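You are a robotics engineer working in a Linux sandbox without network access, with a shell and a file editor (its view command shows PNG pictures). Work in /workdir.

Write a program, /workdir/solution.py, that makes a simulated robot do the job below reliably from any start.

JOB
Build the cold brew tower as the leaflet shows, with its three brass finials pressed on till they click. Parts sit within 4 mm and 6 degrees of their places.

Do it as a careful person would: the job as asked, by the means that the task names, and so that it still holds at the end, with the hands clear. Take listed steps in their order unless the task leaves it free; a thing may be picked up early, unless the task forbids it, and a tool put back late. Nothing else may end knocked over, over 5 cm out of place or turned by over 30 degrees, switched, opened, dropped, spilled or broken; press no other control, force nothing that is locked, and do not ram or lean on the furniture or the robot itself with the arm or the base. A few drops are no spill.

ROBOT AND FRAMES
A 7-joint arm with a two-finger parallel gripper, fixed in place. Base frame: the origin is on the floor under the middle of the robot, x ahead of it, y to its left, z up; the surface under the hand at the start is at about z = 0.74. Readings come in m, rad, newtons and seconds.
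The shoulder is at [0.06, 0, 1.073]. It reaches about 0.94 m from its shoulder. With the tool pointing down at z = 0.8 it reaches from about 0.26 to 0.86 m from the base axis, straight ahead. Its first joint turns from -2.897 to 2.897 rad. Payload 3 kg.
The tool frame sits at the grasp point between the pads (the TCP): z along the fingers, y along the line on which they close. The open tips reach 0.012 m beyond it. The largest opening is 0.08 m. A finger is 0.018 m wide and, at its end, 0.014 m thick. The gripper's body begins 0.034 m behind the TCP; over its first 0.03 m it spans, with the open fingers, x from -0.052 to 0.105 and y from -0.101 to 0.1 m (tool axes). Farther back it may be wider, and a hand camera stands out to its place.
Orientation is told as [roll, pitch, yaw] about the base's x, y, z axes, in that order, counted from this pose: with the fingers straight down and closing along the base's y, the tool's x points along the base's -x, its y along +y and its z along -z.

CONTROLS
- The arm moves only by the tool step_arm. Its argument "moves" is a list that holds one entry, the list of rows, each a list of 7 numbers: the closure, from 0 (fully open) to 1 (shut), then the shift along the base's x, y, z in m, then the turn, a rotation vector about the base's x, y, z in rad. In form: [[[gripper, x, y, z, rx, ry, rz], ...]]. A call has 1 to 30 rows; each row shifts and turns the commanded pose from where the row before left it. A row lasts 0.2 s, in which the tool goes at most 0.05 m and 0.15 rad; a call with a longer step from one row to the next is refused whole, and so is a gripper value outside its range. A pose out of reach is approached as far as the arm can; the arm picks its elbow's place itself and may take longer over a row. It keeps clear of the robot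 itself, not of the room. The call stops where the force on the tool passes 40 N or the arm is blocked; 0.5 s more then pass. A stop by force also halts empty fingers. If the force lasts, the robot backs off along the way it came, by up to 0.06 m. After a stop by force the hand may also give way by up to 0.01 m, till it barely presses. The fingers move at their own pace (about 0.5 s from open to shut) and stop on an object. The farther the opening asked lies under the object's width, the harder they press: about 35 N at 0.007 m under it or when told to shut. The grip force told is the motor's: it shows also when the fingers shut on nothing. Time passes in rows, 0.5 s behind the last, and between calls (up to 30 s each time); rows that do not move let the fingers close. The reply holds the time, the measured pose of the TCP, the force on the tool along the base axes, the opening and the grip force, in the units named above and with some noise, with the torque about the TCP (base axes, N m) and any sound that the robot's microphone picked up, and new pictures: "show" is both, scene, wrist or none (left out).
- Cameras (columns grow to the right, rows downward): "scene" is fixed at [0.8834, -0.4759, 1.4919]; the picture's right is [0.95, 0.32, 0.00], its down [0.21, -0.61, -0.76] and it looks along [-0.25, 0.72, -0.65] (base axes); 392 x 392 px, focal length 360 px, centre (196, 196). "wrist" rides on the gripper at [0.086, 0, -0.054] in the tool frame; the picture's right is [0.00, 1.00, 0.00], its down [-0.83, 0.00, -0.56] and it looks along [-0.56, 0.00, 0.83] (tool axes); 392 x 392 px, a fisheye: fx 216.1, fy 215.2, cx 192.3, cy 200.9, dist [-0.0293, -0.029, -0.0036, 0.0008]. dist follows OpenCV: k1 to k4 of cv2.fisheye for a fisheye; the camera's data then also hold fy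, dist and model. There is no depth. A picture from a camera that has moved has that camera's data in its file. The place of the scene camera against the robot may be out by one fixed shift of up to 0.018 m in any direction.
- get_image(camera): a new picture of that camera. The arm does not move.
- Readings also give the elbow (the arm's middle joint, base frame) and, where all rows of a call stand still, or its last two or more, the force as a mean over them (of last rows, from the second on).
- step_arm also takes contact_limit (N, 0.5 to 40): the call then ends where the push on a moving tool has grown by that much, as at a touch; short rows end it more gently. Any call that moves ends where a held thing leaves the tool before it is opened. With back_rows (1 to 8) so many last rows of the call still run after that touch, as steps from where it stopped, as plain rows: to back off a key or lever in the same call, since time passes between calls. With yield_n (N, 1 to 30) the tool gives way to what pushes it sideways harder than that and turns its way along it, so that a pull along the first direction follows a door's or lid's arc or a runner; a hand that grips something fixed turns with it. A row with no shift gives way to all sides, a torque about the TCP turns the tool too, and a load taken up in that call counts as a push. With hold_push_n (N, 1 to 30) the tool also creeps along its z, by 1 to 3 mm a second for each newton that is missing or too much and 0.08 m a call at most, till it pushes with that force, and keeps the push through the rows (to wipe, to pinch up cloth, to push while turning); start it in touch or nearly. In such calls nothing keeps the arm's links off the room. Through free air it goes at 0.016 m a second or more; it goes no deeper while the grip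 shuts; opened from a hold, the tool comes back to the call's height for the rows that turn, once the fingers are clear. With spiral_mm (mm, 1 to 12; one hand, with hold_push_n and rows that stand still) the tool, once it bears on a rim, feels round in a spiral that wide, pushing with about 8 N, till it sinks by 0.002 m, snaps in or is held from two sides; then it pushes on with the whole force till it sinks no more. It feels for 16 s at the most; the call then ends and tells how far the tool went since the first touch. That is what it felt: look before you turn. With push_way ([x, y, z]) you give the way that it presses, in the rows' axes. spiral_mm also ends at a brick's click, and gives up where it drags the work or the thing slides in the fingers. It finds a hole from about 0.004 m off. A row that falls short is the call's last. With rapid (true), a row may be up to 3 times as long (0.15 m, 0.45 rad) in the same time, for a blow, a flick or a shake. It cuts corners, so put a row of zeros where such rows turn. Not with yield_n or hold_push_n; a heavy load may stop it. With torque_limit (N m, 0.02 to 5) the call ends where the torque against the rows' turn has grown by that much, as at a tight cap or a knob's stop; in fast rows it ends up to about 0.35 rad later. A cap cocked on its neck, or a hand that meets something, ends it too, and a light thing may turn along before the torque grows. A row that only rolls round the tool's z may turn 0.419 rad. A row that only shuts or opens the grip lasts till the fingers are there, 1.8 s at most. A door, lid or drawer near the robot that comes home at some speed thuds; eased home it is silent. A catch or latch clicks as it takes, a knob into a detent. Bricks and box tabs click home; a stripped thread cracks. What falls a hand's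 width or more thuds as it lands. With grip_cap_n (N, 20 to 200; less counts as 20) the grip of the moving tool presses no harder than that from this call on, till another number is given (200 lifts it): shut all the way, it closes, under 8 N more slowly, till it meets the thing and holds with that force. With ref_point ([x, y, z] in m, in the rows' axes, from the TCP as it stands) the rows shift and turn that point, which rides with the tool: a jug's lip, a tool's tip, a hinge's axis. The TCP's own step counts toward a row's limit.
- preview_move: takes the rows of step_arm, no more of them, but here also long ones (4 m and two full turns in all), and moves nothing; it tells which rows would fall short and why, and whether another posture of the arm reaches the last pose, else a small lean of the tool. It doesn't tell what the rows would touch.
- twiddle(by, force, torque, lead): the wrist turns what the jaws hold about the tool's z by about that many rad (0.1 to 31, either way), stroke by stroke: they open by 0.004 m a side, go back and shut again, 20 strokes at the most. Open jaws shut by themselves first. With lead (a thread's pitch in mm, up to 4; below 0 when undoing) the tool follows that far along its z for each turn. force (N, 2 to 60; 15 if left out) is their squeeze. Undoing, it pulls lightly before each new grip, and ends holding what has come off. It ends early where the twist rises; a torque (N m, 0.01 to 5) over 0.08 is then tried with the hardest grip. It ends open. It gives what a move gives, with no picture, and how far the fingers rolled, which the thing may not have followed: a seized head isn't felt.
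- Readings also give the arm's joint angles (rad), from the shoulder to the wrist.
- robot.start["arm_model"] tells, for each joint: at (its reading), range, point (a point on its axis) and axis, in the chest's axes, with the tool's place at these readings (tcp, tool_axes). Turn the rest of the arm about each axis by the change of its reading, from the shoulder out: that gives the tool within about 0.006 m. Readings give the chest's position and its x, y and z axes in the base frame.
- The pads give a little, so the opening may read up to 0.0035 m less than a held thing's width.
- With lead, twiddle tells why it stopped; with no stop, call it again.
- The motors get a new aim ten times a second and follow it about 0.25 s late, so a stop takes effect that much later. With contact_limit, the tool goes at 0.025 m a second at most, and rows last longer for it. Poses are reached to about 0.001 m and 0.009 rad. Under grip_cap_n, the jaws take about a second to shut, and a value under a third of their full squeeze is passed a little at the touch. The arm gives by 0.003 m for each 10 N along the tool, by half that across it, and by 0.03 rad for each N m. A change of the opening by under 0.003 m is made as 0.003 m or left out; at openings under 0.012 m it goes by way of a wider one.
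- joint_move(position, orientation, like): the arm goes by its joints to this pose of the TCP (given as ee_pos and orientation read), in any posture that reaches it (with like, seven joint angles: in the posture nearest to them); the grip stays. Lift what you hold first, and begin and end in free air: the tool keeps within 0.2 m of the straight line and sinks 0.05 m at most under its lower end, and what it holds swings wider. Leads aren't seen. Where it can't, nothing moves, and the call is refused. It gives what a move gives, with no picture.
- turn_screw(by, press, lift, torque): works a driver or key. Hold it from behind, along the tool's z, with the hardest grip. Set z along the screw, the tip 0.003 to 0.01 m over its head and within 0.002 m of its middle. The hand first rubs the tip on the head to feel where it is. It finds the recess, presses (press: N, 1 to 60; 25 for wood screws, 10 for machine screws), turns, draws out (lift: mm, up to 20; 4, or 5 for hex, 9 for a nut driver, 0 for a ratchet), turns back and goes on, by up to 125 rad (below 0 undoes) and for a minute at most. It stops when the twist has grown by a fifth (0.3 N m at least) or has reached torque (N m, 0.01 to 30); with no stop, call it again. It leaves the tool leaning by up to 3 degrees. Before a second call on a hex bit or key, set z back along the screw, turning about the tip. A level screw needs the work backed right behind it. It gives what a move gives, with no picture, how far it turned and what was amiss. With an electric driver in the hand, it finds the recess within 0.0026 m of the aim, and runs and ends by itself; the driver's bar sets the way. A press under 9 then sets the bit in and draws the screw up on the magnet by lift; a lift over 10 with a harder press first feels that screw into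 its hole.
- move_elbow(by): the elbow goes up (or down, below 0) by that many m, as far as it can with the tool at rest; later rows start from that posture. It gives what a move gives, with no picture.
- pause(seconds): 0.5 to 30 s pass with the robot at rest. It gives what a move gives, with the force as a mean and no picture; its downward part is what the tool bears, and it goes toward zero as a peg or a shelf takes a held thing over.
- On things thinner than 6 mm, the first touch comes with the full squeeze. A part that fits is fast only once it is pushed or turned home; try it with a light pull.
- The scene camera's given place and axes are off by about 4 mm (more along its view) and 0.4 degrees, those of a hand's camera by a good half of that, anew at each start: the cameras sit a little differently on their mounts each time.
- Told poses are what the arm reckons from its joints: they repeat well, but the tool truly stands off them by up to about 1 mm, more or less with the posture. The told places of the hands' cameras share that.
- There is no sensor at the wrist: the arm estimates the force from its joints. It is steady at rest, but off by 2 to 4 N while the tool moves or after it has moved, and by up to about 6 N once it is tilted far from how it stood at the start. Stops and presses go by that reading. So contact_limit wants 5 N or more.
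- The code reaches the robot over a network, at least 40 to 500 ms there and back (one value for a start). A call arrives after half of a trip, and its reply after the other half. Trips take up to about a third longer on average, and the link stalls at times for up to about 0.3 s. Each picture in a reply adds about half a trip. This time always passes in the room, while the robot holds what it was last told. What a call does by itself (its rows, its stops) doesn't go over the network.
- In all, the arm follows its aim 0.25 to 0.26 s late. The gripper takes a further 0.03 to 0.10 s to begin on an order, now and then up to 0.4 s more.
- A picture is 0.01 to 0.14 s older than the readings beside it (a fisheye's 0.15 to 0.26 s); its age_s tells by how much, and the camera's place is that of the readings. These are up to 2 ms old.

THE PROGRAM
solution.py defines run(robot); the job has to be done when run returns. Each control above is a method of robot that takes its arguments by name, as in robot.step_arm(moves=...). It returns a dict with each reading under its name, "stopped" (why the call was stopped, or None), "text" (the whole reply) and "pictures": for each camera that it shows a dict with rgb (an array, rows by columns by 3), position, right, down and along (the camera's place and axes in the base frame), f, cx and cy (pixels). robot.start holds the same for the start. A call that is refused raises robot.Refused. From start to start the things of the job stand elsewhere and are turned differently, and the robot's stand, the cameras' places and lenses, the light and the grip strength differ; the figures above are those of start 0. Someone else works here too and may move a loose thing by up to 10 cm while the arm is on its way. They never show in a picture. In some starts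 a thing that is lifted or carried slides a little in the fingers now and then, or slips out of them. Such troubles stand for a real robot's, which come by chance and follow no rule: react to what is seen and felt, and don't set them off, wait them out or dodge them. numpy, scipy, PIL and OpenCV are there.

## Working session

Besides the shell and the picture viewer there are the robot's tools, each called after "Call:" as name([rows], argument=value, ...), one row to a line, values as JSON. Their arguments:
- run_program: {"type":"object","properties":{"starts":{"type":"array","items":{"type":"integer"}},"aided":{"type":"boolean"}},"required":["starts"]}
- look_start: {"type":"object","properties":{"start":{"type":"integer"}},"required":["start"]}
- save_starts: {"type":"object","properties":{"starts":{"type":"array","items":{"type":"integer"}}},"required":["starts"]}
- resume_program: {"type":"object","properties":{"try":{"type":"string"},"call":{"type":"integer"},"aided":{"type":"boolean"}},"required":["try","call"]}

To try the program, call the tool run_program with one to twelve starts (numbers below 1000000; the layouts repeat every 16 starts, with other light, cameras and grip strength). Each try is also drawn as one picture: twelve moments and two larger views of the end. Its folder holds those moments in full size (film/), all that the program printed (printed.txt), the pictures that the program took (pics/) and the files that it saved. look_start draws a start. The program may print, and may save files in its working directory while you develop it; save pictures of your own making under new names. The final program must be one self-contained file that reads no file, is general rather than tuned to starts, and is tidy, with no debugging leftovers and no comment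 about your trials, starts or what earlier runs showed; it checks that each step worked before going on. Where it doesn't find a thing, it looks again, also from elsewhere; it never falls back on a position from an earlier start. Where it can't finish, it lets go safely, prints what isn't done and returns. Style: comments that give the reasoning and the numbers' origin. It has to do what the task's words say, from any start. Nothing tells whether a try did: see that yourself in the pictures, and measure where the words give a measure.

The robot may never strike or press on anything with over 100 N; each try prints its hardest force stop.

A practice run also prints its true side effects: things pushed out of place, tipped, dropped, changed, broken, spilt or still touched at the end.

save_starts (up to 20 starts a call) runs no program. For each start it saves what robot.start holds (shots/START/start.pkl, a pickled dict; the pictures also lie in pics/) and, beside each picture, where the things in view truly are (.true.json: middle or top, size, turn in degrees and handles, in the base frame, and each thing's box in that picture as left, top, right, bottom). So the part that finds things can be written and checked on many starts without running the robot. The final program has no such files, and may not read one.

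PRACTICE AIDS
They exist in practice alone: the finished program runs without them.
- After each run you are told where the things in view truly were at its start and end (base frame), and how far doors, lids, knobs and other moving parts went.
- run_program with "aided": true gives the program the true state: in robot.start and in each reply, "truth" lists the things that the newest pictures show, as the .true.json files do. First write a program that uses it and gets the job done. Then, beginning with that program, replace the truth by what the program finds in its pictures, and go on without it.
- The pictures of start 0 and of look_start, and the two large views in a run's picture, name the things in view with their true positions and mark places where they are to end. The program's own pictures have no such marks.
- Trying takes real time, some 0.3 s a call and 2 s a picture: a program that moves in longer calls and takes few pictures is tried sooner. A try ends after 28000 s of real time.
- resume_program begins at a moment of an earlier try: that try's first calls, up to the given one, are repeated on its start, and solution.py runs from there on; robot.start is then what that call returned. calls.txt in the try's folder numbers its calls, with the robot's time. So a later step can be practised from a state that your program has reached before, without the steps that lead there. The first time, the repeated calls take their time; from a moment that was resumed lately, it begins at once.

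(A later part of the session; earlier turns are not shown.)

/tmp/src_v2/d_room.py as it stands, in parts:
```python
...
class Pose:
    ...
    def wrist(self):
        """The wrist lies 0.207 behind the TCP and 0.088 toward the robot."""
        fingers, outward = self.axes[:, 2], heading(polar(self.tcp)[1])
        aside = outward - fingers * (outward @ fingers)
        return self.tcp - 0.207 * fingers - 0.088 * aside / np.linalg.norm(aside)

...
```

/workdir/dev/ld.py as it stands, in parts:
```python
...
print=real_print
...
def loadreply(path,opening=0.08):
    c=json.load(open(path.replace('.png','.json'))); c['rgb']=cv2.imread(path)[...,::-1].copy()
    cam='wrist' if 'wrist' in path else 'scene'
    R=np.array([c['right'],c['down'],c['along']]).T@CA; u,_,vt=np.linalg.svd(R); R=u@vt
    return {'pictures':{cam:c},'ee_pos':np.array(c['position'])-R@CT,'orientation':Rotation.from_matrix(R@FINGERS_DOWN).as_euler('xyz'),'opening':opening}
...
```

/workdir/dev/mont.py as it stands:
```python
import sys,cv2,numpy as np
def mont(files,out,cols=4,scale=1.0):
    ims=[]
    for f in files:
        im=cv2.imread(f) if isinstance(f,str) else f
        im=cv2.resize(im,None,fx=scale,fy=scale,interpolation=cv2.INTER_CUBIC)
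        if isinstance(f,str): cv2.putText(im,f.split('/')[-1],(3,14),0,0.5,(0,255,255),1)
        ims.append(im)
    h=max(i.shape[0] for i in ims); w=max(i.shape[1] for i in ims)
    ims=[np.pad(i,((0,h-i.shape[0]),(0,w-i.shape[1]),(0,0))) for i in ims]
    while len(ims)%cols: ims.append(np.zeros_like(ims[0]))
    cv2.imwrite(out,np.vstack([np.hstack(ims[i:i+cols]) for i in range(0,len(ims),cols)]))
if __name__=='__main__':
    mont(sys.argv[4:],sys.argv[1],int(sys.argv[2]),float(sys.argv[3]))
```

Call:
run_program(starts=[166,167,168,169,170,171,172,173,174,175,176,177])

```text
start 166: the program ran to its end; ended at 1073 s after 507 calls; force stops 0; side effects: none; picture: runs/053_start166/film.png
truly, at the start (base frame, m): round tower base middle [0.509, 0.368, 0.753], turned -45.0 degrees; long walnut post middle [0.445, 0.761, 0.829], turned -73.0 degrees; short beech post middle [0.404, 0.723, 0.825], turned -73.0 degrees; long walnut post middle [0.459, 0.713, 0.829], turned -73.0 degrees; short beech post middle [0.419, 0.675, 0.825], turned -73.0 degrees; long walnut post middle [0.474, 0.665, 0.829], turned -73.0 degrees; short beech post middle [0.433, 0.627, 0.825], turned -73.0 degrees; three-armed shelf middle [0.331, 0.489, 0.746], turned -44.0 degrees; three-armed shelf middle [0.199, 0.639, 0.746], turned -17.0 degrees; cork coaster middle [0.687, 0.392, 0.748], turned 67.0 degrees; straight glass carafe middle [0.701, 0.234, 0.776], turned 151.0 degrees; white drip lid middle [0.668, 0.158, 0.748], turned 141.0 degrees; short grounds glass middle [0.773, 0.325, 0.768], turned 60.0 degrees; stemmed steel filter middle [0.578, 0.039, 0.78], turned 95.0 degrees; red shower lid middle [0.808, 0.028, 0.748], turned 79.0 degrees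; tall water glass middle [0.555, 0.184, 0.777], turned -75.0 degrees
truly, at the end (base frame, m): round tower base middle [0.509, 0.368, 0.753], turned -45.0 degrees; long walnut post middle [0.443, 0.386, 0.831], turned -91.0 degrees; short beech post middle [0.443, 0.386, 0.959], turned -92.0 degrees; long walnut post middle [0.557, 0.416, 0.831], turned -94.0 degrees; short beech post middle [0.557, 0.416, 0.959], turned -95.0 degrees; long walnut post middle [0.526, 0.302, 0.831], turned -109.0 degrees; short beech post middle [0.526, 0.302, 0.959], turned -99.0 degrees; three-armed shelf middle [0.521, 0.379, 0.892], turned -45.0 degrees; three-armed shelf middle [0.521, 0.38, 1.004], turned -45.0 degrees; cork coaster middle [0.509, 0.368, 0.77], turned 82.0 degrees; straight glass carafe middle [0.509, 0.367, 0.81], turned 177.0 degrees; white drip lid middle [0.508, 0.367, 0.848], turned 163.0 degrees; short grounds glass middle [0.508, 0.367, 0.906], turned 82.0 degrees; stemmed steel filter middle [0.508, 0.367, 0.923], turned 131.0 degrees; red shower lid middle [0.507, 0.367, 0.936], turned 116.0 degrees; tall water glass middle [0.509, 0.368, 1.027], turned -86.0 degrees
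The tower is built.

start 167: the program ran to its end; ended at 1123 s after 516 calls; force stops 0; side effects: none; picture: runs/053_start167/film.png
truly, at the start (base frame, m): round tower base middle [0.523, 0.316, 0.753], turned -45.0 degrees; long walnut post middle [0.551, 0.702, 0.829], turned -64.0 degrees; short beech post middle [0.517, 0.657, 0.825], turned -64.0 degrees; long walnut post middle [0.573, 0.657, 0.829], turned -64.0 degrees; short beech post middle [0.539, 0.612, 0.825], turned -64.0 degrees; long walnut post middle [0.595, 0.612, 0.829], turned -64.0 degrees; short beech post middle [0.561, 0.567, 0.825], turned -64.0 degrees; three-armed shelf middle [0.343, 0.408, 0.746], turned -142.0 degrees; three-armed shelf middle [0.201, 0.56, 0.746], turned 15.0 degrees; cork coaster middle [0.389, 0.238, 0.748], turned -23.0 degrees; straight glass carafe middle [0.593, -0.079, 0.776], turned 58.0 degrees; white drip lid middle [0.616, 0.164, 0.748], turned 173.0 degrees; short grounds glass middle [0.867, 0.08, 0.768], turned -23.0 degrees; stemmed steel filter middle [0.708, 0.107, 0.78], turned -122.0 degrees; red shower lid middle [0.704, -0.132, 0.748], turned -46.0 degrees; tall water glass middle [0.627, 0.029, 0.777], turned 176.0 degrees
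truly, at the end (base frame, m): round tower base middle [0.523, 0.316, 0.753], turned -45.0 degrees; long walnut post middle [0.457, 0.333, 0.831], turned -79.0 degrees; short beech post middle [0.458, 0.333, 0.959], turned -79.0 degrees; long walnut post middle [0.571, 0.363, 0.831], turned -100.0 degrees; short beech post middle [0.571, 0.364, 0.959], turned -100.0 degrees; long walnut post middle [0.541, 0.25, 0.831], turned -105.0 degrees; short beech post middle [0.541, 0.25, 0.959], turned -105.0 degrees; three-armed shelf middle [0.527, 0.299, 0.892], turned -165.0 degrees; three-armed shelf middle [0.535, 0.327, 1.004], turned -45.0 degrees; cork coaster middle [0.523, 0.316, 0.77], turned -11.0 degrees; straight glass carafe middle [0.524, 0.316, 0.81], turned 83.0 degrees; short grounds glass middle [0.524, 0.316, 0.906], turned 6.0 degrees; stemmed steel filter middle [0.525, 0.317, 0.923], turned -97.0 degrees; red shower lid middle [0.525, 0.317, 0.936], turned -1.0 degrees; tall water glass middle [0.523, 0.316, 1.027], turned -154.0 degrees; brass valve needle middle [0.523, 0.315, 1.047], turned -75.0 degrees
The tower is built.

start 168: the program ran to its end; ended at 1474 s after 598 calls; force stops 0; side effects: none; picture: runs/053_start168/film.png
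truly, at the start (base frame, m): round tower base middle [0.656, 0.293, 0.753], turned 49.0 degrees; long walnut post middle [0.483, 0.6, 0.829], turned -27.0 degrees; short beech post middle [0.482, 0.544, 0.825], turned -27.0 degrees; long walnut post middle [0.527, 0.577, 0.829], turned -27.0 degrees; short beech post middle [0.527, 0.521, 0.825], turned -27.0 degrees; long walnut post middle [0.572, 0.554, 0.829], turned -27.0 degrees; short beech post middle [0.571, 0.499, 0.825], turned -27.0 degrees; three-armed shelf middle [0.381, 0.314, 0.746], turned -15.0 degrees; three-armed shelf middle [0.172, 0.446, 0.746], turned 65.0 degrees; cork coaster middle [0.596, 0.136, 0.748], turned -61.0 degrees; straight glass carafe middle [0.673, 0.071, 0.776], turned -69.0 degrees; white drip lid middle [0.712, 0.0, 0.748], turned 43.0 degrees; short grounds glass middle [0.781, -0.099, 0.768], turned 18.0 degrees; stemmed steel filter middle [0.59, 0.008, 0.78], turned 93.0 degrees; red shower lid middle [0.638, -0.082, 0.748], turned -32.0 degrees; tall water glass middle [0.778, 0.171, 0.777], turned -79.0 degrees
truly, at the end (base frame, m): round tower base middle [0.656, 0.293, 0.753], turned 49.0 degrees; long walnut post middle [0.605, 0.338, 0.831], turned -50.0 degrees; short beech post middle [0.605, 0.339, 0.959], turned -47.0 degrees; long walnut post middle [0.721, 0.315, 0.831], turned -12.0 degrees; short beech post middle [0.721, 0.315, 0.959], turned -20.0 degrees; long walnut post middle [0.643, 0.226, 0.831], turned -13.0 degrees; short beech post middle [0.643, 0.227, 0.959], turned -24.0 degrees; three-armed shelf middle [0.673, 0.299, 0.892], turned -71.0 degrees; three-armed shelf middle [0.644, 0.305, 1.004], turned 49.0 degrees; cork coaster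 middle [0.657, 0.293, 0.77], turned -45.0 degrees; straight glass carafe middle [0.657, 0.293, 0.81], turned -56.0 degrees; white drip lid middle [0.656, 0.293, 0.848], turned 83.0 degrees; short grounds glass middle [0.657, 0.293, 0.906], turned -52.0 degrees; stemmed steel filter middle [0.656, 0.293, 0.923], turned 119.0 degrees; red shower lid middle [0.656, 0.293, 0.936], turned 2.0 degrees; tall water glass middle [0.657, 0.294, 1.027], turned -73.0 degrees
grounds glass: the grounds glass slipped out of the fingers
beech post 1: the beech post slipped out of the fingers
upper shelf: the shelf slipped out of the fingers
upper shelf: the shelf slipped out of the fingers
blue lid: the blue lid slipped out of the fingers
The tower is built.

start 169: the program ran to its end; ended at 1374 s after 527 calls; force stops 0; side effects: none; picture: runs/053_start169/film.png
truly, at the start (base frame, m): round tower base middle [0.648, 0.294, 0.753], turned -46.0 degrees; long walnut post middle [0.503, 0.686, 0.829], turned -49.0 degrees; short beech post middle [0.482, 0.634, 0.825], turned -49.0 degrees; long walnut post middle [0.536, 0.649, 0.829], turned -49.0 degrees; short beech post middle [0.515, 0.597, 0.825], turned -49.0 degrees; long walnut post middle [0.569, 0.611, 0.829], turned -49.0 degrees; short beech post middle [0.548, 0.559, 0.825], turned -49.0 degrees; three-armed shelf middle [0.452, 0.424, 0.746], turned -29.0 degrees; three-armed shelf middle [0.326, 0.603, 0.746], turned 46.0 degrees; cork coaster middle [0.706, 0.105, 0.748], turned -52.0 degrees; straight glass carafe middle [0.804, 0.122, 0.776], turned 74.0 degrees; white drip lid middle [0.521, 0.185, 0.748], turned -110.0 degrees; short grounds glass middle [0.769, 0.012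, 0.768], turned -68.0 degrees; stemmed steel filter middle [0.85, 0.225, 0.78], turned -71.0 degrees; red shower lid middle [0.81, -0.101, 0.748], turned -107.0 degrees; tall water glass middle [0.906, 0.001, 0.777], turned 18.0 degrees
truly, at the end (base frame, m): round tower base middle [0.648, 0.294, 0.753], turned -46.0 degrees; long walnut post middle [0.583, 0.313, 0.831], turned -75.0 degrees; short beech post middle [0.664, 0.228, 0.959], turned -98.0 degrees; long walnut post middle [0.697, 0.342, 0.831], turned -97.0 degrees; short beech post middle [0.583, 0.312, 0.959], turned -70.0 degrees; long walnut post middle [0.664, 0.228, 0.831], turned -108.0 degrees; short beech post middle [0.697, 0.342, 0.959], turned -109.0 degrees; three-armed shelf middle [0.661, 0.307, 0.892], turned -46.0 degrees; three-armed shelf middle [0.632, 0.299, 1.004], turned 74.0 degrees; cork coaster middle [0.648, 0.295, 0.77], turned -6.0 degrees; straight glass carafe middle [0.649, 0.295, 0.81], turned 111.0 degrees; white drip lid middle [0.648, 0.294, 0.848], turned -86.0 degrees; short grounds glass middle [0.649, 0.295, 0.906], turned -42.0 degrees; stemmed steel filter middle [0.648, 0.295, 0.923], turned -79.0 degrees; red shower lid middle [0.649, 0.295, 0.936], turned -73.0 degrees; tall water glass middle [0.648, 0.295, 1.027], turned 43.0 degrees
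beech post 1: the beech post slipped out of the fingers
upper shelf: the shelf slipped out of the fingers
The tower is built.

start 170: the program ran to its end; ended at 1169 s after 495 calls; force stops 0; side effects: none; picture: runs/053_start170/film.png
truly, at the start (base frame, m): round tower base middle [0.522, 0.32, 0.753], turned -43.0 degrees; long walnut post middle [0.556, 0.676, 0.829], turned -69.0 degrees; short beech post middle [0.519, 0.635, 0.825], turned -69.0 degrees; long walnut post middle [0.574, 0.629, 0.829], turned -69.0 degrees; short beech post middle [0.537, 0.588, 0.825], turned -69.0 degrees; long walnut post middle [0.592, 0.583, 0.829], turned -69.0 degrees; short beech post middle [0.555, 0.541, 0.825], turned -69.0 degrees; three-armed shelf middle [0.346, 0.423, 0.746], turned -36.0 degrees; three-armed shelf middle [0.127, 0.53, 0.746], turned 123.0 degrees; cork coaster middle [0.557, -0.054, 0.748], turned -173.0 degrees; straight glass carafe middle [0.639, 0.185, 0.776], turned -37.0 degrees; white drip lid middle [0.368, 0.144, 0.748], turned -76.0 degrees; short grounds glass middle [0.479, 0.131, 0.768], turned -115.0 degrees; stemmed steel filter middle [0.638, -0.008, 0.78], turned 34.0 degrees; red shower lid middle [0.767, 0.222, 0.748], turned -113.0 degrees; tall water glass middle [0.688, 0.075, 0.777], turned 141.0 degrees
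truly, at the end (base frame, m): round tower base middle [0.522, 0.32, 0.753], turned -43.0 degrees; long walnut post middle [0.455, 0.336, 0.831], turned -83.0 degrees; short beech post middle [0.541, 0.255, 0.959], turned -105.0 degrees; long walnut post middle [0.569, 0.369, 0.831], turned -94.0 degrees; short beech post middle [0.455, 0.335, 0.959], turned -79.0 degrees; long walnut post middle [0.541, 0.255, 0.831], turned -108.0 degrees; short beech post middle [0.569, 0.369, 0.959], turned -101.0 degrees; three-armed shelf middle [0.534, 0.333, 0.892], turned -43.0 degrees; three-armed shelf middle [0.505, 0.324, 1.004], turned 77.0 degrees; cork coaster middle [0.523, 0.321, 0.77], turned -119.0 degrees; straight glass carafe middle [0.523, 0.321, 0.81], turned 74.0 degrees; white drip lid middle [0.524, 0.321, 0.848], turned -53.0 degrees; short grounds glass middle [0.523, 0.321, 0.906], turned -98.0 degrees; stemmed steel filter middle [0.523, 0.321, 0.923], turned 70.0 degrees; red shower lid middle [0.523, 0.321, 0.936], turned -96.0 degrees; tall water glass middle [0.523, 0.32, 1.027], turned 169.0 degrees
The tower is built.

start 171: the program ran to its end; ended at 2084 s after 989 calls; force stops 0; side effects: none; picture: runs/053_start171/film.png
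truly, at the start (base frame, m): round tower base middle [0.574, 0.276, 0.753], turned -49.0 degrees; long walnut post middle [0.453, 0.641, 0.829], turned -52.0 degrees; short beech post middle [0.429, 0.59, 0.825], turned -52.0 degrees; long walnut post middle [0.484, 0.601, 0.829], turned -52.0 degrees; short beech post middle [0.46, 0.551, 0.825], turned -52.0 degrees; long walnut post middle [0.515, 0.562, 0.829], turned -52.0 degrees; short beech post middle [0.491, 0.511, 0.825], turned -52.0 degrees; three-armed shelf middle [0.629, 0.68, 0.746], turned -10.0 degrees; three-armed shelf middle [0.315, 0.435, 0.746], turned 129.0 degrees; cork coaster middle [0.721, -0.061, 0.748], turned -39.0 degrees; straight glass carafe middle [0.944, -0.031, 0.776], turned 25.0 degrees; white drip lid middle [0.775, -0.155, 0.748], turned -121.0 degrees; short grounds glass middle [0.848, 0.105, 0.768], turned -135.0 degrees; stemmed steel filter middle [0.782, 0.039, 0.78], turned -86.0 degrees; red shower lid middle [0.864, -0.127, 0.748], turned 165.0 degrees; tall water glass middle [0.767, 0.192, 0.777], turned 106.0 degrees
truly, at the end (base frame, m): round tower base middle [0.574, 0.276, 0.753], turned -49.0 degrees; long walnut post middle [0.51, 0.298, 0.831], turned 44.0 degrees; short beech post middle [0.626, 0.32, 0.959], turned -80.0 degrees; long walnut post middle [0.587, 0.209, 0.831], turned -116.0 degrees; short beech post middle [0.587, 0.209, 0.959], turned -84.0 degrees; long walnut post middle [0.626, 0.32, 0.831], turned -83.0 degrees; short beech post middle [0.511, 0.298, 0.959], turned -68.0 degrees; three-armed shelf middle [0.578, 0.259, 1.004], turned -169.0 degrees; three-armed shelf middle [0.558, 0.281, 0.892], turned 71.0 degrees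; cork coaster middle [0.574, 0.276, 0.77], turned 3.0 degrees; straight glass carafe middle [0.574, 0.275, 0.81], turned 161.0 degrees; short grounds glass middle [0.575, 0.276, 0.906], turned -117.0 degrees; stemmed steel filter middle [0.574, 0.276, 0.923], turned -60.0 degrees; red shower lid middle [0.574, 0.276, 0.936], turned -158.0 degrees; tall water glass middle [0.574, 0.277, 1.027], turned 158.0 degrees; brass valve needle middle [0.574, 0.277, 1.047], turned 123.0 degrees
walnut post 3: the walnut post does not come to rest in its place
walnut post 3: the walnut post is not where it was let go
upper shelf: the shelf slipped out of the fingers
upper shelf: no room for a grip on the shelf
upper shelf: the needle slipped out of the fingers
needle: the needle slipped out of the fingers
needle: the needle slipped out of the fingers
needle: the needle slipped out of the fingers
needle: the needle slipped out of the fingers
The tower is built.

start 172: the program ran to its end; ended at 1111 s after 482 calls; force stops 0; side effects: none; picture: runs/053_start172/film.png
truly, at the start (base frame, m): round tower base middle [0.524, 0.312, 0.753], turned -48.0 degrees; long walnut post middle [0.498, 0.722, 0.829], turned -50.0 degrees; short beech post middle [0.476, 0.671, 0.825], turned -50.0 degrees; long walnut post middle [0.53, 0.684, 0.829], turned -50.0 degrees; short beech post middle [0.508, 0.633, 0.825], turned -50.0 degrees; long walnut post middle [0.563, 0.646, 0.829], turned -50.0 degrees; short beech post middle [0.54, 0.595, 0.825], turned -50.0 degrees; three-armed shelf middle [0.423, 0.53, 0.746], turned 147.0 degrees; three-armed shelf middle [0.245, 0.454, 0.746], turned -145.0 degrees; cork coaster middle [0.438, 0.118,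 0.748], turned -53.0 degrees; straight glass carafe middle [0.578, 0.15, 0.776], turned -52.0 degrees; white drip lid middle [0.37, 0.24, 0.748], turned 165.0 degrees; short grounds glass middle [0.725, -0.139, 0.768], turned 60.0 degrees; stemmed steel filter middle [0.698, 0.246, 0.78], turned 72.0 degrees; red shower lid middle [0.738, 0.007, 0.748], turned 63.0 degrees; tall water glass middle [0.558, 0.0, 0.777], turned 48.0 degrees
truly, at the end (base frame, m): round tower base middle [0.524, 0.312, 0.753], turned -48.0 degrees; long walnut post middle [0.459, 0.333, 0.831], turned -68.0 degrees; short beech post middle [0.459, 0.333, 0.959], turned -68.0 degrees; long walnut post middle [0.575, 0.357, 0.831], turned -111.0 degrees; short beech post middle [0.538, 0.246, 0.959], turned -107.0 degrees; long walnut post middle [0.538, 0.246, 0.831], turned -105.0 degrees; short beech post middle [0.574, 0.357, 0.959], turned -69.0 degrees; three-armed shelf middle [0.527, 0.296, 1.004], turned -168.0 degrees; three-armed shelf middle [0.527, 0.295, 0.892], turned -169.0 degrees; cork coaster middle [0.524, 0.313, 0.77], turned -27.0 degrees; straight glass carafe middle [0.524, 0.312, 0.81], turned -4.0 degrees; white drip lid middle [0.523, 0.312, 0.848], turned 170.0 degrees; short grounds glass middle [0.523, 0.312, 0.906], turned 106.0 degrees; stemmed steel filter middle [0.523, 0.312, 0.923], turned 85.0 degrees; red shower lid middle [0.523, 0.312, 0.936], turned 82.0 degrees; tall water glass middle [0.523, 0.312, 1.027], turned 82.0 degrees
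red lid: the red lid slipped out of the fingers
The tower is built.

start 173: the program ran to its end; ended at 1027 s after 480 calls; force stops 0; side effects: none; picture: runs/053_start173/film.png
truly, at the start (base frame, m): round tower base middle [0.508, 0.281, 0.753], turned -41.0 degrees; long walnut post middle [0.506, 0.693, 0.829], turned -49.0 degrees; short beech post middle [0.484, 0.641, 0.825], turned -49.0 degrees; long walnut post middle [0.538, 0.655, 0.829], turned -49.0 degrees; short beech post middle [0.517, 0.603, 0.825], turned -49.0 degrees; long walnut post middle [0.571, 0.617, 0.829], turned -49.0 degrees; short beech post middle [0.549, 0.565, 0.825], turned -49.0 degrees; three-armed shelf middle [0.336, 0.412, 0.746], turned -35.0 degrees; three-armed shelf middle [0.16, 0.514, 0.746], turned 148.0 degrees; cork coaster middle [0.732, 0.259, 0.748], turned 172.0 degrees; straight glass carafe middle [0.618, 0.147, 0.776], turned -170.0 degrees; white drip lid middle [0.78, 0.182, 0.748], turned 24.0 degrees; short grounds glass middle [0.658, 0.353, 0.768], turned 54.0 degrees; stemmed steel filter middle [0.739, -0.036, 0.78], turned 104.0 degrees; red shower lid middle [0.675, 0.018, 0.748], turned -5.0 degrees; tall water glass middle [0.67, 0.495, 0.777], turned 11.0 degrees
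truly, at the end (base frame, m): round tower base middle [0.508, 0.281, 0.753], turned -41.0 degrees; long walnut post middle [0.441, 0.294, 0.831], turned -68.0 degrees; short beech post middle [0.553, 0.332, 0.959], turned -82.0 degrees; long walnut post middle [0.553, 0.332, 0.831], turned -99.0 degrees; short beech post middle [0.53, 0.216, 0.959], turned -107.0 degrees; long walnut post middle [0.53, 0.216, 0.831], turned -104.0 degrees; short beech post middle [0.441, 0.294, 0.959], turned -61.0 degrees; three-armed shelf middle [0.52, 0.294, 0.892], turned -41.0 degrees; three-armed shelf middle [0.491, 0.284, 1.004], turned 79.0 degrees; cork coaster middle [0.509, 0.282, 0.77], turned -138.0 degrees; straight glass carafe middle [0.51, 0.283, 0.81], turned -45.0 degrees; white drip lid middle [0.509, 0.283, 0.848], turned 60.0 degrees; short grounds glass middle [0.509, 0.281, 0.906], turned 45.0 degrees; stemmed steel filter middle [0.509, 0.281, 0.923], turned 138.0 degrees; red shower lid middle [0.509, 0.281, 0.936], turned 25.0 degrees; tall water glass middle [0.508, 0.282, 1.027], turned 34.0 degrees
The tower is built.

start 174: the program ran to its end; ended at 1273 s after 493 calls; force stops 0; side effects: none; picture: runs/053_start174/film.png
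truly, at the start (base frame, m): round tower base middle [0.485, 0.369, 0.753], turned -46.0 degrees; long walnut post middle [0.41, 0.713, 0.829], turned -57.0 degrees; short beech post middle [0.381, 0.665, 0.825], turned -57.0 degrees; long walnut post middle [0.437, 0.671, 0.829], turned -57.0 degrees; short beech post middle [0.408, 0.623, 0.825], turned -57.0 degrees; long walnut post middle [0.464, 0.628, 0.829], turned -57.0 degrees; short beech post middle [0.435, 0.58, 0.825], turned -57.0 degrees; three-armed shelf middle [0.32, 0.513, 0.746], turned -134.0 degrees; three-armed shelf middle [0.195, 0.732, 0.746], turned 39.0 degrees; cork coaster middle [0.493, 0.148, 0.748], turned 60.0 degrees; straight glass carafe middle [0.576, 0.219, 0.776], turned 113.0 degrees; white drip lid middle [0.677, -0.048, 0.748], turned 84.0 degrees; short grounds glass middle [0.733, 0.426, 0.768], turned 154.0 degrees; stemmed steel filter middle [0.66, 0.078, 0.78], turned 11.0 degrees; red shower lid middle [0.773, 0.206, 0.748], turned 164.0 degrees; tall water glass middle [0.628, 0.47, 0.777], turned 140.0 degrees
truly, at the end (base frame, m): round tower base middle [0.485, 0.369, 0.753], turned -46.0 degrees; long walnut post middle [0.42, 0.388, 0.831], turned -74.0 degrees; short beech post middle [0.42, 0.388, 0.959], turned -77.0 degrees; long walnut post middle [0.501, 0.302, 0.831], turned -108.0 degrees; short beech post middle [0.535, 0.416, 0.959], turned -97.0 degrees; long walnut post middle [0.534, 0.416, 0.831], turned -74.0 degrees; short beech post middle [0.502, 0.302, 0.959], turned -100.0 degrees; three-armed shelf middle [0.498, 0.38, 0.892], turned -46.0 degrees; three-armed shelf middle [0.498, 0.38, 1.004], turned -46.0 degrees; cork coaster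 middle [0.485, 0.369, 0.77], turned 87.0 degrees; straight glass carafe middle [0.486, 0.369, 0.81], turned 146.0 degrees; short grounds glass middle [0.486, 0.369, 0.906], turned 143.0 degrees; stemmed steel filter middle [0.486, 0.369, 0.923], turned 45.0 degrees; red shower lid middle [0.486, 0.369, 0.936], turned -161.0 degrees; tall water glass middle [0.487, 0.369, 1.027], turned 145.0 degrees; brass valve needle middle [0.486, 0.369, 1.047], turned -70.0 degrees
The tower is built.

start 175: the program ran to its end; ended at 1180 s after 537 calls; force stops 0; side effects: none; picture: runs/053_start175/film.png
truly, at the start (base frame, m): round tower base middle [0.438, 0.368, 0.753], turned -45.0 degrees; long walnut post middle [0.413, 0.79, 0.829], turned -79.0 degrees; short beech post middle [0.369, 0.755, 0.825], turned -79.0 degrees; long walnut post middle [0.423, 0.74, 0.829], turned -79.0 degrees; short beech post middle [0.378, 0.706, 0.825], turned -79.0 degrees; long walnut post middle [0.432, 0.691, 0.829], turned -79.0 degrees; short beech post middle [0.388, 0.657, 0.825], turned -79.0 degrees; three-armed shelf middle [0.195, 0.401, 0.746], turned -58.0 degrees; three-armed shelf middle [0.108, 0.684, 0.746], turned 11.0 degrees; cork coaster middle [0.59, 0.011, 0.748], turned -46.0 degrees; straight glass carafe middle [0.56, 0.468, 0.776], turned -23.0 degrees; white drip lid middle [0.751, 0.291, 0.748], turned -126.0 degrees; short grounds glass middle [0.602, 0.131, 0.768], turned 50.0 degrees; stemmed steel filter middle [0.675, 0.319, 0.78], turned -37.0 degrees; red shower lid middle [0.752, 0.096, 0.748], turned -62.0 degrees; tall water glass middle [0.8, 0.206, 0.777], turned 69.0 degrees
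truly, at the end (base frame, m): round tower base middle [0.438, 0.368, 0.753], turned -45.0 degrees; long walnut post middle [0.373, 0.385, 0.831], turned -73.0 degrees; short beech post middle [0.373, 0.385, 0.959], turned -95.0 degrees; long walnut post middle [0.486, 0.416, 0.831], turned 16.0 degrees; short beech post middle [0.486, 0.416, 0.959], turned -101.0 degrees; long walnut post middle [0.456, 0.302, 0.831], turned -104.0 degrees; short beech post middle [0.456, 0.302, 0.959], turned -106.0 degrees; three-armed shelf middle [0.451, 0.38, 0.892], turned -45.0 degrees; three-armed shelf middle [0.45, 0.379, 1.004], turned -45.0 degrees; cork coaster middle [0.438, 0.369, 0.77], turned -31.0 degrees; straight glass carafe middle [0.439, 0.368, 0.81], turned -40.0 degrees; short grounds glass middle [0.439, 0.368, 0.906], turned 80.0 degrees; stemmed steel filter middle [0.439, 0.367, 0.923], turned -21.0 degrees; red shower lid middle [0.439, 0.368, 0.936], turned -26.0 degrees; tall water glass middle [0.437, 0.367, 1.027], turned 100.0 degrees; brass valve needle middle [0.438, 0.367, 1.047], turned -94.0 degrees
walnut post 2: the walnut post slipped out of the fingers
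walnut post 2: the walnut post slipped out of the fingers
solution.py:2206: UserWarning: Gimbal lock detected. Setting third angle to zero since it is not possible to uniquely determine all angles.
  self.travel(goal)
blue lid: the blue lid slipped out of the fingers
The tower is built.

start 176: the program ran to its end; ended at 1128 s after 510 calls; force stops 0; side effects: none; picture: runs/053_start176/film.png
truly, at the start (base frame, m): round tower base middle [0.605, 0.228, 0.753], turned -60.0 degrees; long walnut post middle [0.5, 0.581, 0.829], turned -7.0 degrees; short beech post middle [0.518, 0.528, 0.825], turned -7.0 degrees; long walnut post middle [0.55, 0.574, 0.829], turned -7.0 degrees; short beech post middle [0.568, 0.522, 0.825], turned -7.0 degrees; long walnut post middle [0.599, 0.568, 0.829], turned -7.0 degrees; short beech post middle [0.617, 0.515, 0.825], turned -7.0 degrees; three-armed shelf middle [0.415, 0.35, 0.746], turned -26.0 degrees; three-armed shelf middle [0.219, 0.493, 0.746], turned 26.0 degrees; cork coaster middle [0.483, 0.075, 0.748], turned 148.0 degrees; straight glass carafe middle [0.815, 0.062, 0.776], turned 33.0 degrees; white drip lid middle [0.61, -0.087, 0.748], turned 27.0 degrees; short grounds glass middle [0.697, -0.054, 0.768], turned -24.0 degrees; stemmed steel filter middle [0.941, 0.036, 0.78], turned -149.0 degrees; red shower lid middle [0.75, 0.127, 0.748], turned 10.0 degrees; tall water glass middle [0.815, -0.056, 0.777], turned 59.0 degrees
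truly, at the end (base frame, m): round tower base middle [0.605, 0.228, 0.753], turned -60.0 degrees; long walnut post middle [0.546, 0.261, 0.831], turned -29.0 degrees; short beech post middle [0.546, 0.261, 0.959], turned -28.0 degrees; long walnut post middle [0.663, 0.263, 0.831], turned -12.0 degrees; short beech post middle [0.664, 0.262, 0.959], turned -20.0 degrees; long walnut post middle [0.605, 0.16, 0.831], turned -18.0 degrees; short beech post middle [0.605, 0.16, 0.959], turned -21.0 degrees; three-armed shelf middle [0.619, 0.237, 0.892], turned -59.0 degrees; three-armed shelf middle [0.619, 0.237, 1.004], turned -60.0 degrees; cork coaster middle [0.606, 0.228, 0.77], turned 180.0 degrees; straight glass carafe middle [0.606, 0.227, 0.81], turned 30.0 degrees; white drip lid middle [0.606, 0.228, 0.848], turned 67.0 degrees; short grounds glass middle [0.604, 0.227, 0.906], turned 1.0 degrees; stemmed steel filter middle [0.604, 0.228, 0.923], turned -162.0 degrees; red shower lid middle [0.603, 0.227, 0.936], turned -87.0 degrees; tall water glass middle [0.605, 0.228, 1.027], turned 87.0 degrees
The tower is built.

start 177: the program ran to its end; ended at 1193 s after 543 calls; force stops 0; side effects: none; picture: runs/053_start177/film.png
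truly, at the start (base frame, m): round tower base middle [0.546, 0.288, 0.753], turned -135.0 degrees; long walnut post middle [0.368, 0.665, 0.829], turned -7.0 degrees; short beech post middle [0.387, 0.612, 0.825], turned -7.0 degrees; long walnut post middle [0.418, 0.659, 0.829], turned -7.0 degrees; short beech post middle [0.436, 0.606, 0.825], turned -7.0 degrees; long walnut post middle [0.467, 0.652, 0.829], turned -7.0 degrees; short beech post middle [0.486, 0.6, 0.825], turned -7.0 degrees; three-armed shelf middle [0.308, 0.355, 0.746], turned -22.0 degrees; three-armed shelf middle [0.127, 0.516, 0.746], turned 93.0 degrees; cork coaster middle [0.42, 0.11, 0.748], turned -54.0 degrees; straight glass carafe middle [0.437, 0.204, 0.776], turned -40.0 degrees; white drip lid middle [0.739, -0.136, 0.748], turned -124.0 degrees; short grounds glass middle [0.536, 0.046, 0.768], turned 60.0 degrees; stemmed steel filter middle [0.787, 0.171, 0.78], turned 58.0 degrees; red shower lid middle [0.682, 0.018, 0.748], turned -52.0 degrees; tall water glass middle [0.706, 0.408, 0.777], turned -105.0 degrees
truly, at the end (base frame, m): round tower base middle [0.546, 0.288, 0.753], turned -135.0 degrees; long walnut post middle [0.48, 0.27, 0.831], turned -39.0 degrees; short beech post middle [0.48, 0.27, 0.959], turned -41.0 degrees; short beech post middle [0.563, 0.353, 0.959], turned -10.0 degrees; long walnut post middle [0.593, 0.239, 0.831], turned -11.0 degrees; short beech post middle [0.593, 0.239, 0.959], turned -18.0 degrees; three-armed shelf middle [0.551, 0.304, 0.892], turned -15.0 degrees; three-armed shelf middle [0.53, 0.282, 1.004], turned 105.0 degrees; cork coaster middle [0.545, 0.288, 0.77], turned 75.0 degrees; straight glass carafe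 middle [0.546, 0.288, 0.81], turned 8.0 degrees; white drip lid middle [0.546, 0.288, 0.848], turned -34.0 degrees; short grounds glass middle [0.545, 0.288, 0.906], turned 85.0 degrees; stemmed steel filter middle [0.545, 0.288, 0.923], turned 74.0 degrees; red shower lid middle [0.544, 0.289, 0.936], turned -26.0 degrees; tall water glass middle [0.546, 0.287, 1.027], turned -106.0 degrees; brass valve needle middle [0.546, 0.287, 1.047], turned -30.0 degrees
white lid: the white lid slipped out of the fingers
red lid: the red lid slipped out of the fingers
The tower is built.
```

```bash
cd /workdir; python3 - <<'E'
import glob,json,sys
sys.path.insert(0,'/workdir/dev')
from ld import *
fs=sorted(glob.glob('/workdir/runs/053_start171/pics/*wrist.png'),key=lambda f:int(f.split('/')[-1].split('_')[0]))
print(len(fs))
s=''
for f in fs[48:135]:
    r=loadreply(f); s+='%s %s p%.2f y%.2f\n'%(f.split('/')[-1][:-10],r['ee_pos'].round(4).tolist(),r['orientation'][1],r['orientation'][2])
print(s)
E
```

```text
291
165 [0.6263, 0.3209, 0.8798] p0.00 y0.51
168 [0.6269, 0.3205, 0.9479] p0.00 y0.51
171 [0.4544, 0.6404, 0.9554] p0.00 y1.02
172 [0.4532, 0.6399, 0.9553] p0.00 y1.02
174 [0.4529, 0.6402, 0.8775] p0.00 y1.02
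181 [0.5099, 0.2972, 0.9062] p0.00 y0.58
189 [0.5109, 0.2981, 0.8957] p-0.00 y0.58
192 [0.5098, 0.2975, 0.9076] p0.01 y0.59
198 [0.511, 0.2971, 0.8956] p0.00 y0.59
201 [0.5104, 0.2963, 0.9071] p-0.00 y0.58
210 [0.5129, 0.2985, 0.8953] p-0.01 y0.58
213 [0.5118, 0.298, 0.9059] p0.01 y0.59
223 [0.5087, 0.2955, 0.8956] p-0.00 y0.58
227 [0.5077, 0.295, 0.9081] p0.00 y0.59
233 [0.515, 0.301, 0.8953] p-0.00 y0.59
236 [0.5136, 0.2997, 0.9078] p0.01 y0.59
247 [0.5063, 0.2947, 0.8955] p-0.00 y0.59
250 [0.5051, 0.2945, 0.9074] p0.01 y0.59
258 [0.519, 0.3022, 0.8952] p0.00 y0.59
261 [0.5181, 0.3015, 0.9073] p0.00 y0.59
269 [0.5046, 0.2929, 0.8954] p0.00 y0.59
272 [0.5038, 0.2919, 0.9077] p0.00 y0.58
278 [0.5105, 0.2984, 0.8955] p-0.00 y0.58
282 [0.5099, 0.2978, 0.9066] p0.00 y0.59
286 [0.5107, 0.2967, 0.8953] p-0.00 y0.59
289 [0.509, 0.2962, 0.9078] p0.00 y0.58
296 [0.5107, 0.2981, 0.895] p0.00 y0.59
299 [0.5106, 0.2977, 0.9065] p0.00 y0.59
304 [0.5112, 0.2964, 0.8954] p-0.00 y0.58
307 [0.51, 0.2958, 0.907] p0.00 y0.58
316 [0.5097, 0.2983, 0.8947] p-0.00 y0.58
319 [0.5085, 0.2972, 0.9066] p0.00 y0.59
327 [0.5126, 0.2975, 0.8946] p-0.00 y0.59
330 [0.5109, 0.2966, 0.9059] p0.00 y0.59
335 [0.513, 0.2995, 0.8942] p0.00 y0.59
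338 [0.5112, 0.2979, 0.9066] p0.00 y0.59
347 [0.509, 0.2968, 0.8941] p0.00 y0.59
350 [0.508, 0.2965, 0.9064] p0.00 y0.59
357 [0.5112, 0.2997, 0.8954] p-0.00 y0.58
360 [0.5097, 0.2993, 0.9082] p0.00 y0.59
367 [0.5114, 0.296, 0.8947] p0.00 y0.59
371 [0.5098, 0.2957, 0.9073] p0.00 y0.59
376 [0.5089, 0.2978, 0.8809] p0.01 y0.59
378 [0.509, 0.2976, 0.9103] p-0.30 y0.58
384 [0.5121, 0.2978, 0.8974] p-0.30 y0.58
394 [0.4523, 0.6403, 0.9124] p-0.30 y1.02
403 [0.4533, 0.6409, 0.8948] p-0.30 y1.02
406 [0.4531, 0.6396, 0.9119] p-0.29 y1.02
410 [0.4531, 0.6414, 0.8941] p-0.30 y1.02
414 [0.4517, 0.64, 0.9126] p-0.29 y1.02
423 [0.4536, 0.6424, 0.8942] p-0.29 y1.02
426 [0.4532, 0.6424, 0.9856] p-0.29 y1.02
427 [0.4523, 0.6407, 0.9611] p-0.00 y1.02
429 [0.4864, 0.6703, 0.8684] p-0.00 y-0.46
431 [0.5801, 0.5994, 0.8392] p-0.00 y-0.46
435 [0.4301, 0.5907, 0.9321] p0.00 y1.53
436 [0.4289, 0.5899, 0.931] p0.00 y1.53
438 [0.4283, 0.5899, 0.8579] p-0.00 y1.53
444 [0.2735, 0.5945, 0.8469] p-0.00 y1.74
447 [0.2732, 0.5939, 0.834] p-0.00 y1.74
450 [0.2736, 0.5945, 0.8985] p-0.00 y1.75
452 [0.4607, 0.5521, 0.9314] p0.01 y1.47
454 [0.4597, 0.5512, 0.9318] p0.01 y1.47
457 [0.4596, 0.5508, 0.8586] p0.01 y1.47
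465 [0.6338, 0.4548, 0.8468] p0.01 y1.19
468 [0.6346, 0.4548, 0.8343] p0.01 y1.19
471 [0.6341, 0.4545, 0.899] p0.01 y1.19
473 [0.5316, 0.6933, 0.7987] p-0.26 y1.13
475 [0.5371, 0.6744, 0.799] p-0.26 y1.13
477 [0.5374, 0.6742, 0.7596] p-0.26 y1.13
483 [0.1573, 0.5738, 0.7628] p-0.41 y2.97
486 [0.157, 0.5744, 0.7539] p-0.41 y2.97
488 [0.1568, 0.5742, 0.762] p-0.41 y2.98
491 [0.1576, 0.5744, 0.7538] p-0.41 y2.98
493 [0.1575, 0.5744, 0.7619] p-0.41 y2.97
495 [0.1549, 0.5747, 0.754] p-0.41 y2.97
499 [0.1546, 0.5746, 0.8061] p-0.41 y2.97
502 [0.0831, 0.5863, 0.7938] p0.84 y2.98
503 [0.0953, 0.5842, 0.7936] p0.84 y2.98
505 [0.0952, 0.584, 0.7545] p0.84 y2.98
513 [0.5085, 0.2904, 0.9094] p-0.73 y1.45
519 [0.5098, 0.2908, 0.885] p-0.74 y1.45
522 [0.5094, 0.2903, 0.9532] p-0.74 y1.45
525 [0.8054, -0.0698, 0.7946] p0.00 y-0.10
526 [0.7196, -0.0614, 0.9485] p0.00 y-0.10
527 [0.6612, 0.0107, 0.8388] p-0.00 y0.02
529 [0.7872, 0.0133, 0.854] p-0.00 y0.02
```

View /workdir/runs/053_start171/film.png

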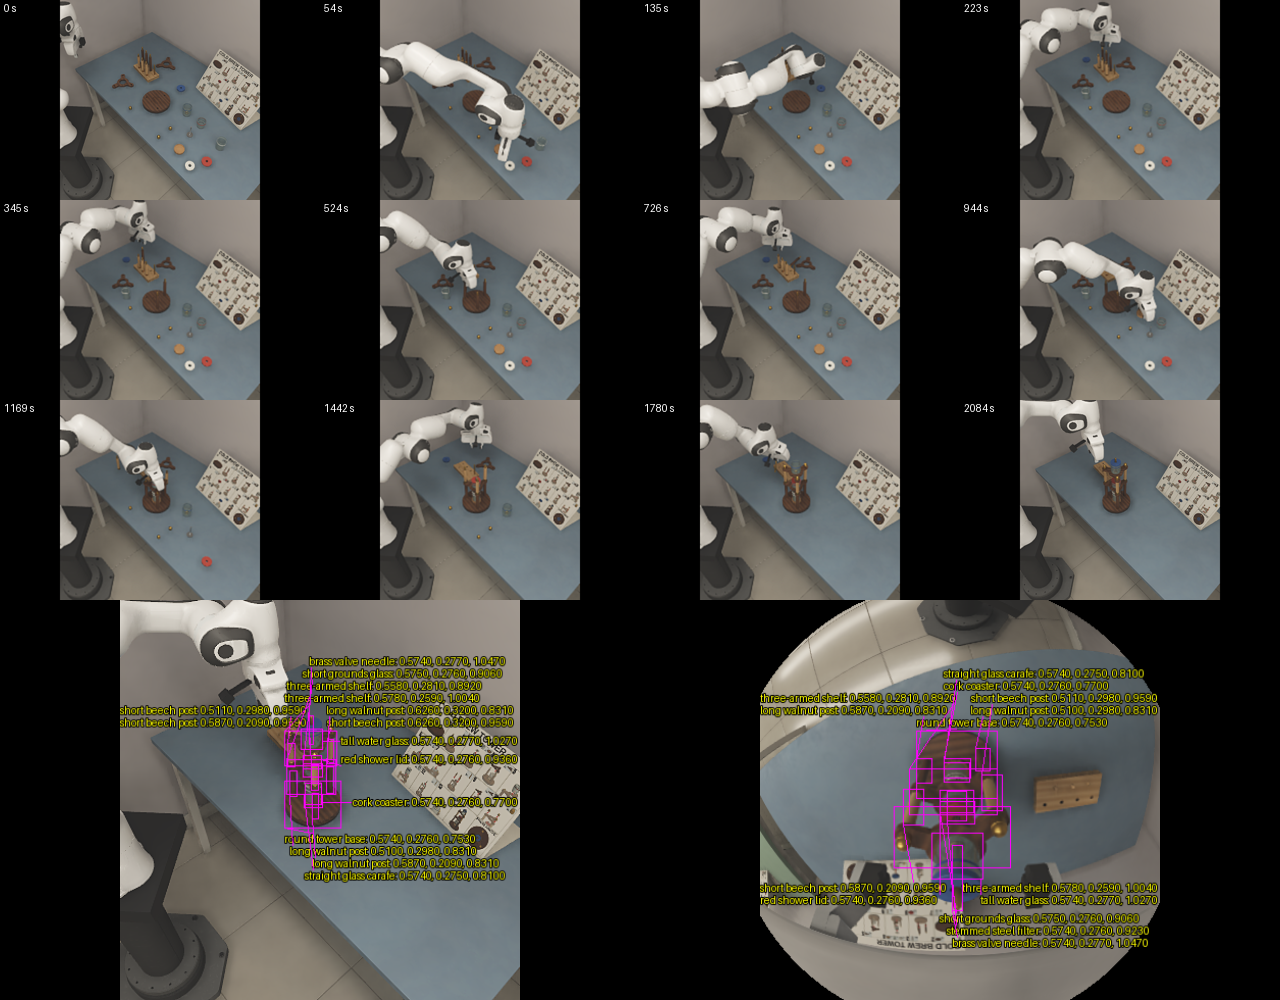

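```bash
cd /workdir/runs/053_start171/pics && python3 - <<'E'
import sys; sys.path.insert(0,'/workdir/dev')
import cv2,numpy as np
from mont import mont
ims=[]
for n in (165,174,181,189,233,269,347,371,376,378,384,423):
    im=cv2.imread('%d_wrist.png'%n)[110:330,132:252]; im=cv2.resize((im*1.4).clip(0,255).astype('uint8'),None,fx=1.9,fy=1.9,interpolation=cv2.INTER_CUBIC)
    cv2.putText(im,str(n),(3,16),0,.6,(0,255,255),1); ims.append(im)
mont(ims,'/workdir/v/a.png',6)
E
```

```text
(no output)
```

View /workdir/v/a.png

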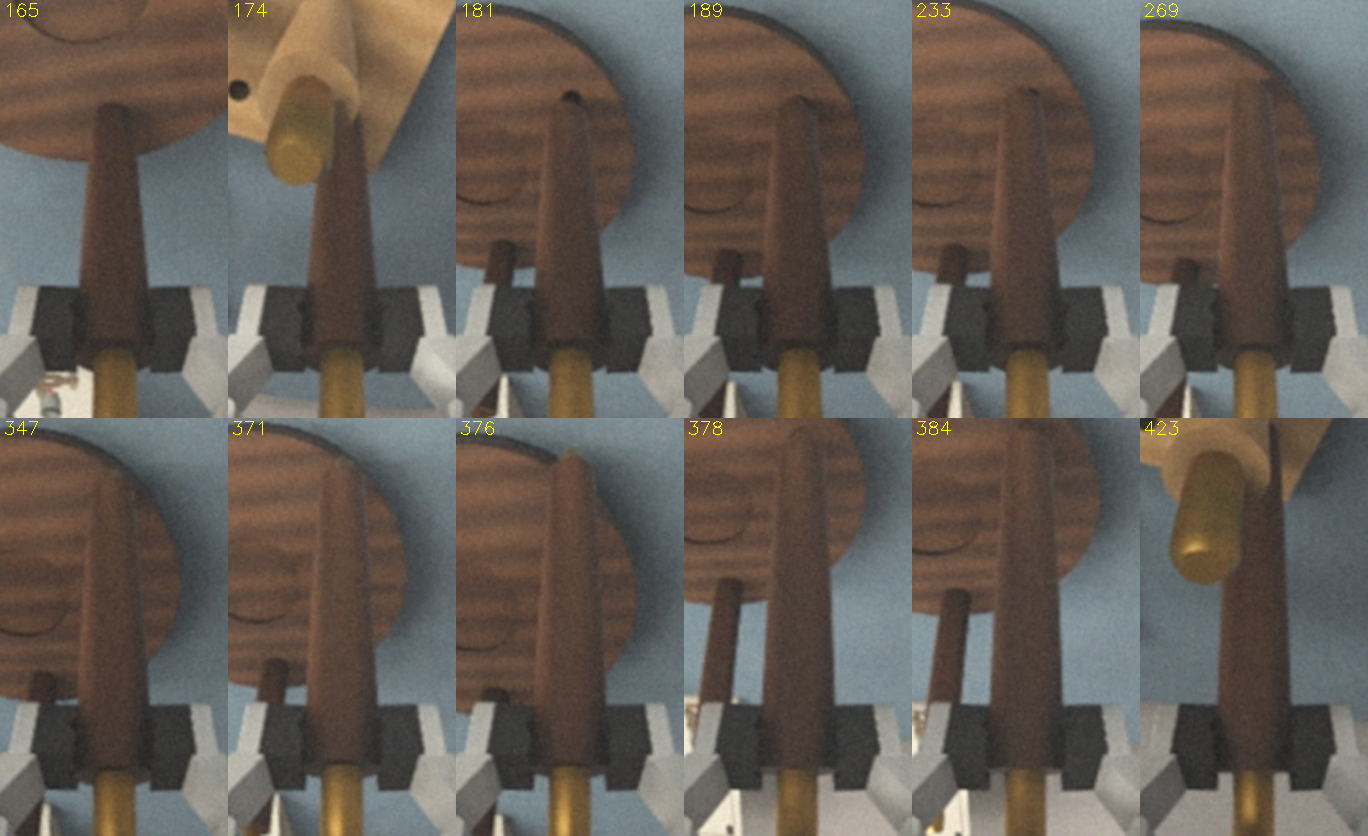

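```bash
cd /workdir/runs/053_start171/pics && python3 - <<'E'
import sys,glob; sys.path.insert(0,'/workdir/dev')
from ld import *
fs=sorted(glob.glob('*wrist.png'),key=lambda f:int(f.split('_')[0]))
for f in fs[36:49]:
    r=loadreply(f); print(f,r['ee_pos'].round(4).tolist(),r['orientation'].round(3).tolist())
ims=[]
for f in [fs[i] for i in (41,42,47,48)]+['%d_wrist.png'%n for n in (181,189,192,198,201,210,213,223)]:
    im=cv2.imread(f)[140:185,170:215]; im=cv2.resize((im*1.7).clip(0,255).astype('uint8'),None,fx=5,fy=5,interpolation=cv2.INTER_CUBIC)
    cv2.putText(im,f[:3],(3,16),0,.6,(0,255,255),1); ims.append(im)
mont(ims,'/workdir/v/a.png',6)
E
cat /workdir/dev/pecks.py; grep -n '"walnut post"\|^PIN\|def post' -A7 /workdir/src/a_shapes.py | head -60; grep -n '"base":' -A4 /workdir/src/a_shapes.py
```

```text
101_wrist.png [0.4833, 0.601, 0.8783] [0.003, -0.004, 1.482]
111_wrist.png [0.5848, 0.2077, 0.9086] [-0.006, -0.008, 0.372]
117_wrist.png [0.5849, 0.2079, 0.8807] [-0.006, -0.008, 0.372]
121_wrist.png [0.5848, 0.2077, 0.9487] [0.001, -0.005, 0.373]
123_wrist.png [0.5158, 0.562, 0.9556] [0.006, 0.007, 1.062]
124_wrist.png [0.5146, 0.5617, 0.9555] [0.005, 0.007, 1.062]
126_wrist.png [0.5147, 0.5619, 0.8776] [0.007, 0.007, 1.062]
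134_wrist.png [0.6258, 0.3188, 0.9081] [-0.003, 0.002, 0.52]
142_wrist.png [0.6252, 0.3196, 0.8954] [-0.004, -0.001, 0.519]
145_wrist.png [0.6244, 0.3186, 0.9084] [0.0, 0.008, 0.51]
155_wrist.png [0.6243, 0.3197, 0.8954] [-0.006, -0.002, 0.51]
158_wrist.png [0.623, 0.3193, 0.9076] [-0.005, 0.004, 0.511]
165_wrist.png [0.6263, 0.3209, 0.8798] [-0.002, 0.004, 0.511]
import glob,re
for f in sorted(glob.glob('/workdir/runs/0[2-9]*_start*/notes.txt')):
    tag=f.split('/')[-2]
    if int(tag[:3])<27: continue
    n=0; slid=''; name=None; ly=False
    for l in open(f).read().split('\n')+['=== end']:
        if 'gripped' in l or '===' in l or 'PRINT' in l:
            if n and any(k in name for k in('post','needle','filter')): print(tag,name,'pecks',n,'lying' if ly else '',slid,'FAIL' if 'PRINT' in l else '')
            n=0; slid=''
        if 'gripped' in l: ly=nly
        if m:=re.search(r'plan .* pitch (\S+)',l): nly=abs(float(m[1]))>.9
        if m:=re.search(r'peck (.*) \S+$',l): n+=1; name=m[1]
        if m:=re.search(r'  hand +[^\[]*\[[^\]]*\] \[ *\S+ +(\S+) ',l):
            if abs(float(m[1]))>10: slid+=' sw'+m[1]
65:PIN = 0.0049        # radius of pins, tenons and the valve needle
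66-POST = 0.0094       # radius of a post's wooden body
67-
68-
69-def ring(r, z, x=0.0, y=0.0):
70-    """Points and tangents of a level circle."""
71-    angles = np.linspace(0, 2 * np.pi, int(np.clip(2 * np.pi * r / SPACING, 16, 140)), False)
72-    return heading(angles) * r + [x, y, z], heading(angles + np.pi / 2)
--
127:def post_shape(tenon, sleeve, shoulder, top):
128-    """A wooden body with a tenon or a brass sleeve below and a chamfered pin on top.
129-    It is held by the top 18 mm of its wood, which keeps the palm over the pin."""
130-    walls = [(0, 0, POST, tenon, shoulder), (0, 0, PIN, shoulder, top - 0.0015)]
131-    rings = {(POST, tenon), (POST, sleeve), (POST, shoulder), (PIN, shoulder), (PIN, top - 0.0015), (0.0034, top)}
132-    if tenon:
133-        walls.append((0, 0, PIN, 0.001, tenon))
134-        rings.add((PIN, 0.001))
--
196:RACK_PLACES = ([("walnut post", (x, 0.025, 0.008)) for x in (0.025, -0.025, -0.075)]
197-               + [("beech post", (x, -0.025, 0.024)) for x in (0.05, 0.0, -0.05)]
198-               + [("needle", (0.075, 0.025, 0.006))])
199-
200-SHAPES = {
201-    "base": Shape(0.026, [(0, 0, 0.09, 0.004, 0.026)],
202-                  [ring(0.09, 0.026), ring(0.09, 0.004), ring(0.03, 0.026)]
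203-                  + [ring(0.0052, 0.026, *way[:2] * PITCH) for way in heading(THIRDS)]),
--
205:    "walnut post": post_shape(0.016, 0.016, 0.136, 0.162),
206-    "beech post": post_shape(0.0, 0.015, 0.100, 0.122),
207-    "needle": Shape(0.105, [(0, 0, PIN, 0.0023, 0.104), (0, 0, 0.003, 0, 0.105)],
208-                    [ring(0.0039, 0.105), ring(PIN, 0.0023)], [(0, 0, PIN, 0.0023, 0.104)],
209-                    width=2 * PIN, tips=0.075, lies=(np.pi / 2,)),
210-    "coaster": Shape(0.016, [(0, 0, 0.0289, 0, 0.016)],
211-                     [ring(0.0289, 0.016), ring(0.026, 0.016), ring(0.0289, 0.0013)],
212-                     [(0, 0, 0.0289, 0.001, 0.016)], width=0.058, tips=0.006),
201:    "base": Shape(0.026, [(0, 0, 0.09, 0.004, 0.026)],
202-                  [ring(0.09, 0.026), ring(0.09, 0.004), ring(0.03, 0.026)]
203-                  + [ring(0.0052, 0.026, *way[:2] * PITCH) for way in heading(THIRDS)]),
204-    "rack": rack_shape(),
205-    "walnut post": post_shape(0.016, 0.016, 0.136, 0.162),
--
226:PERIODS = {"base": THIRDS[1], "shelf": THIRDS[1], "rack": np.pi, "leaflet": 2 * np.pi}    # all else is round
227-
228-
229-@dataclass(eq=False)
230-class Part:
```

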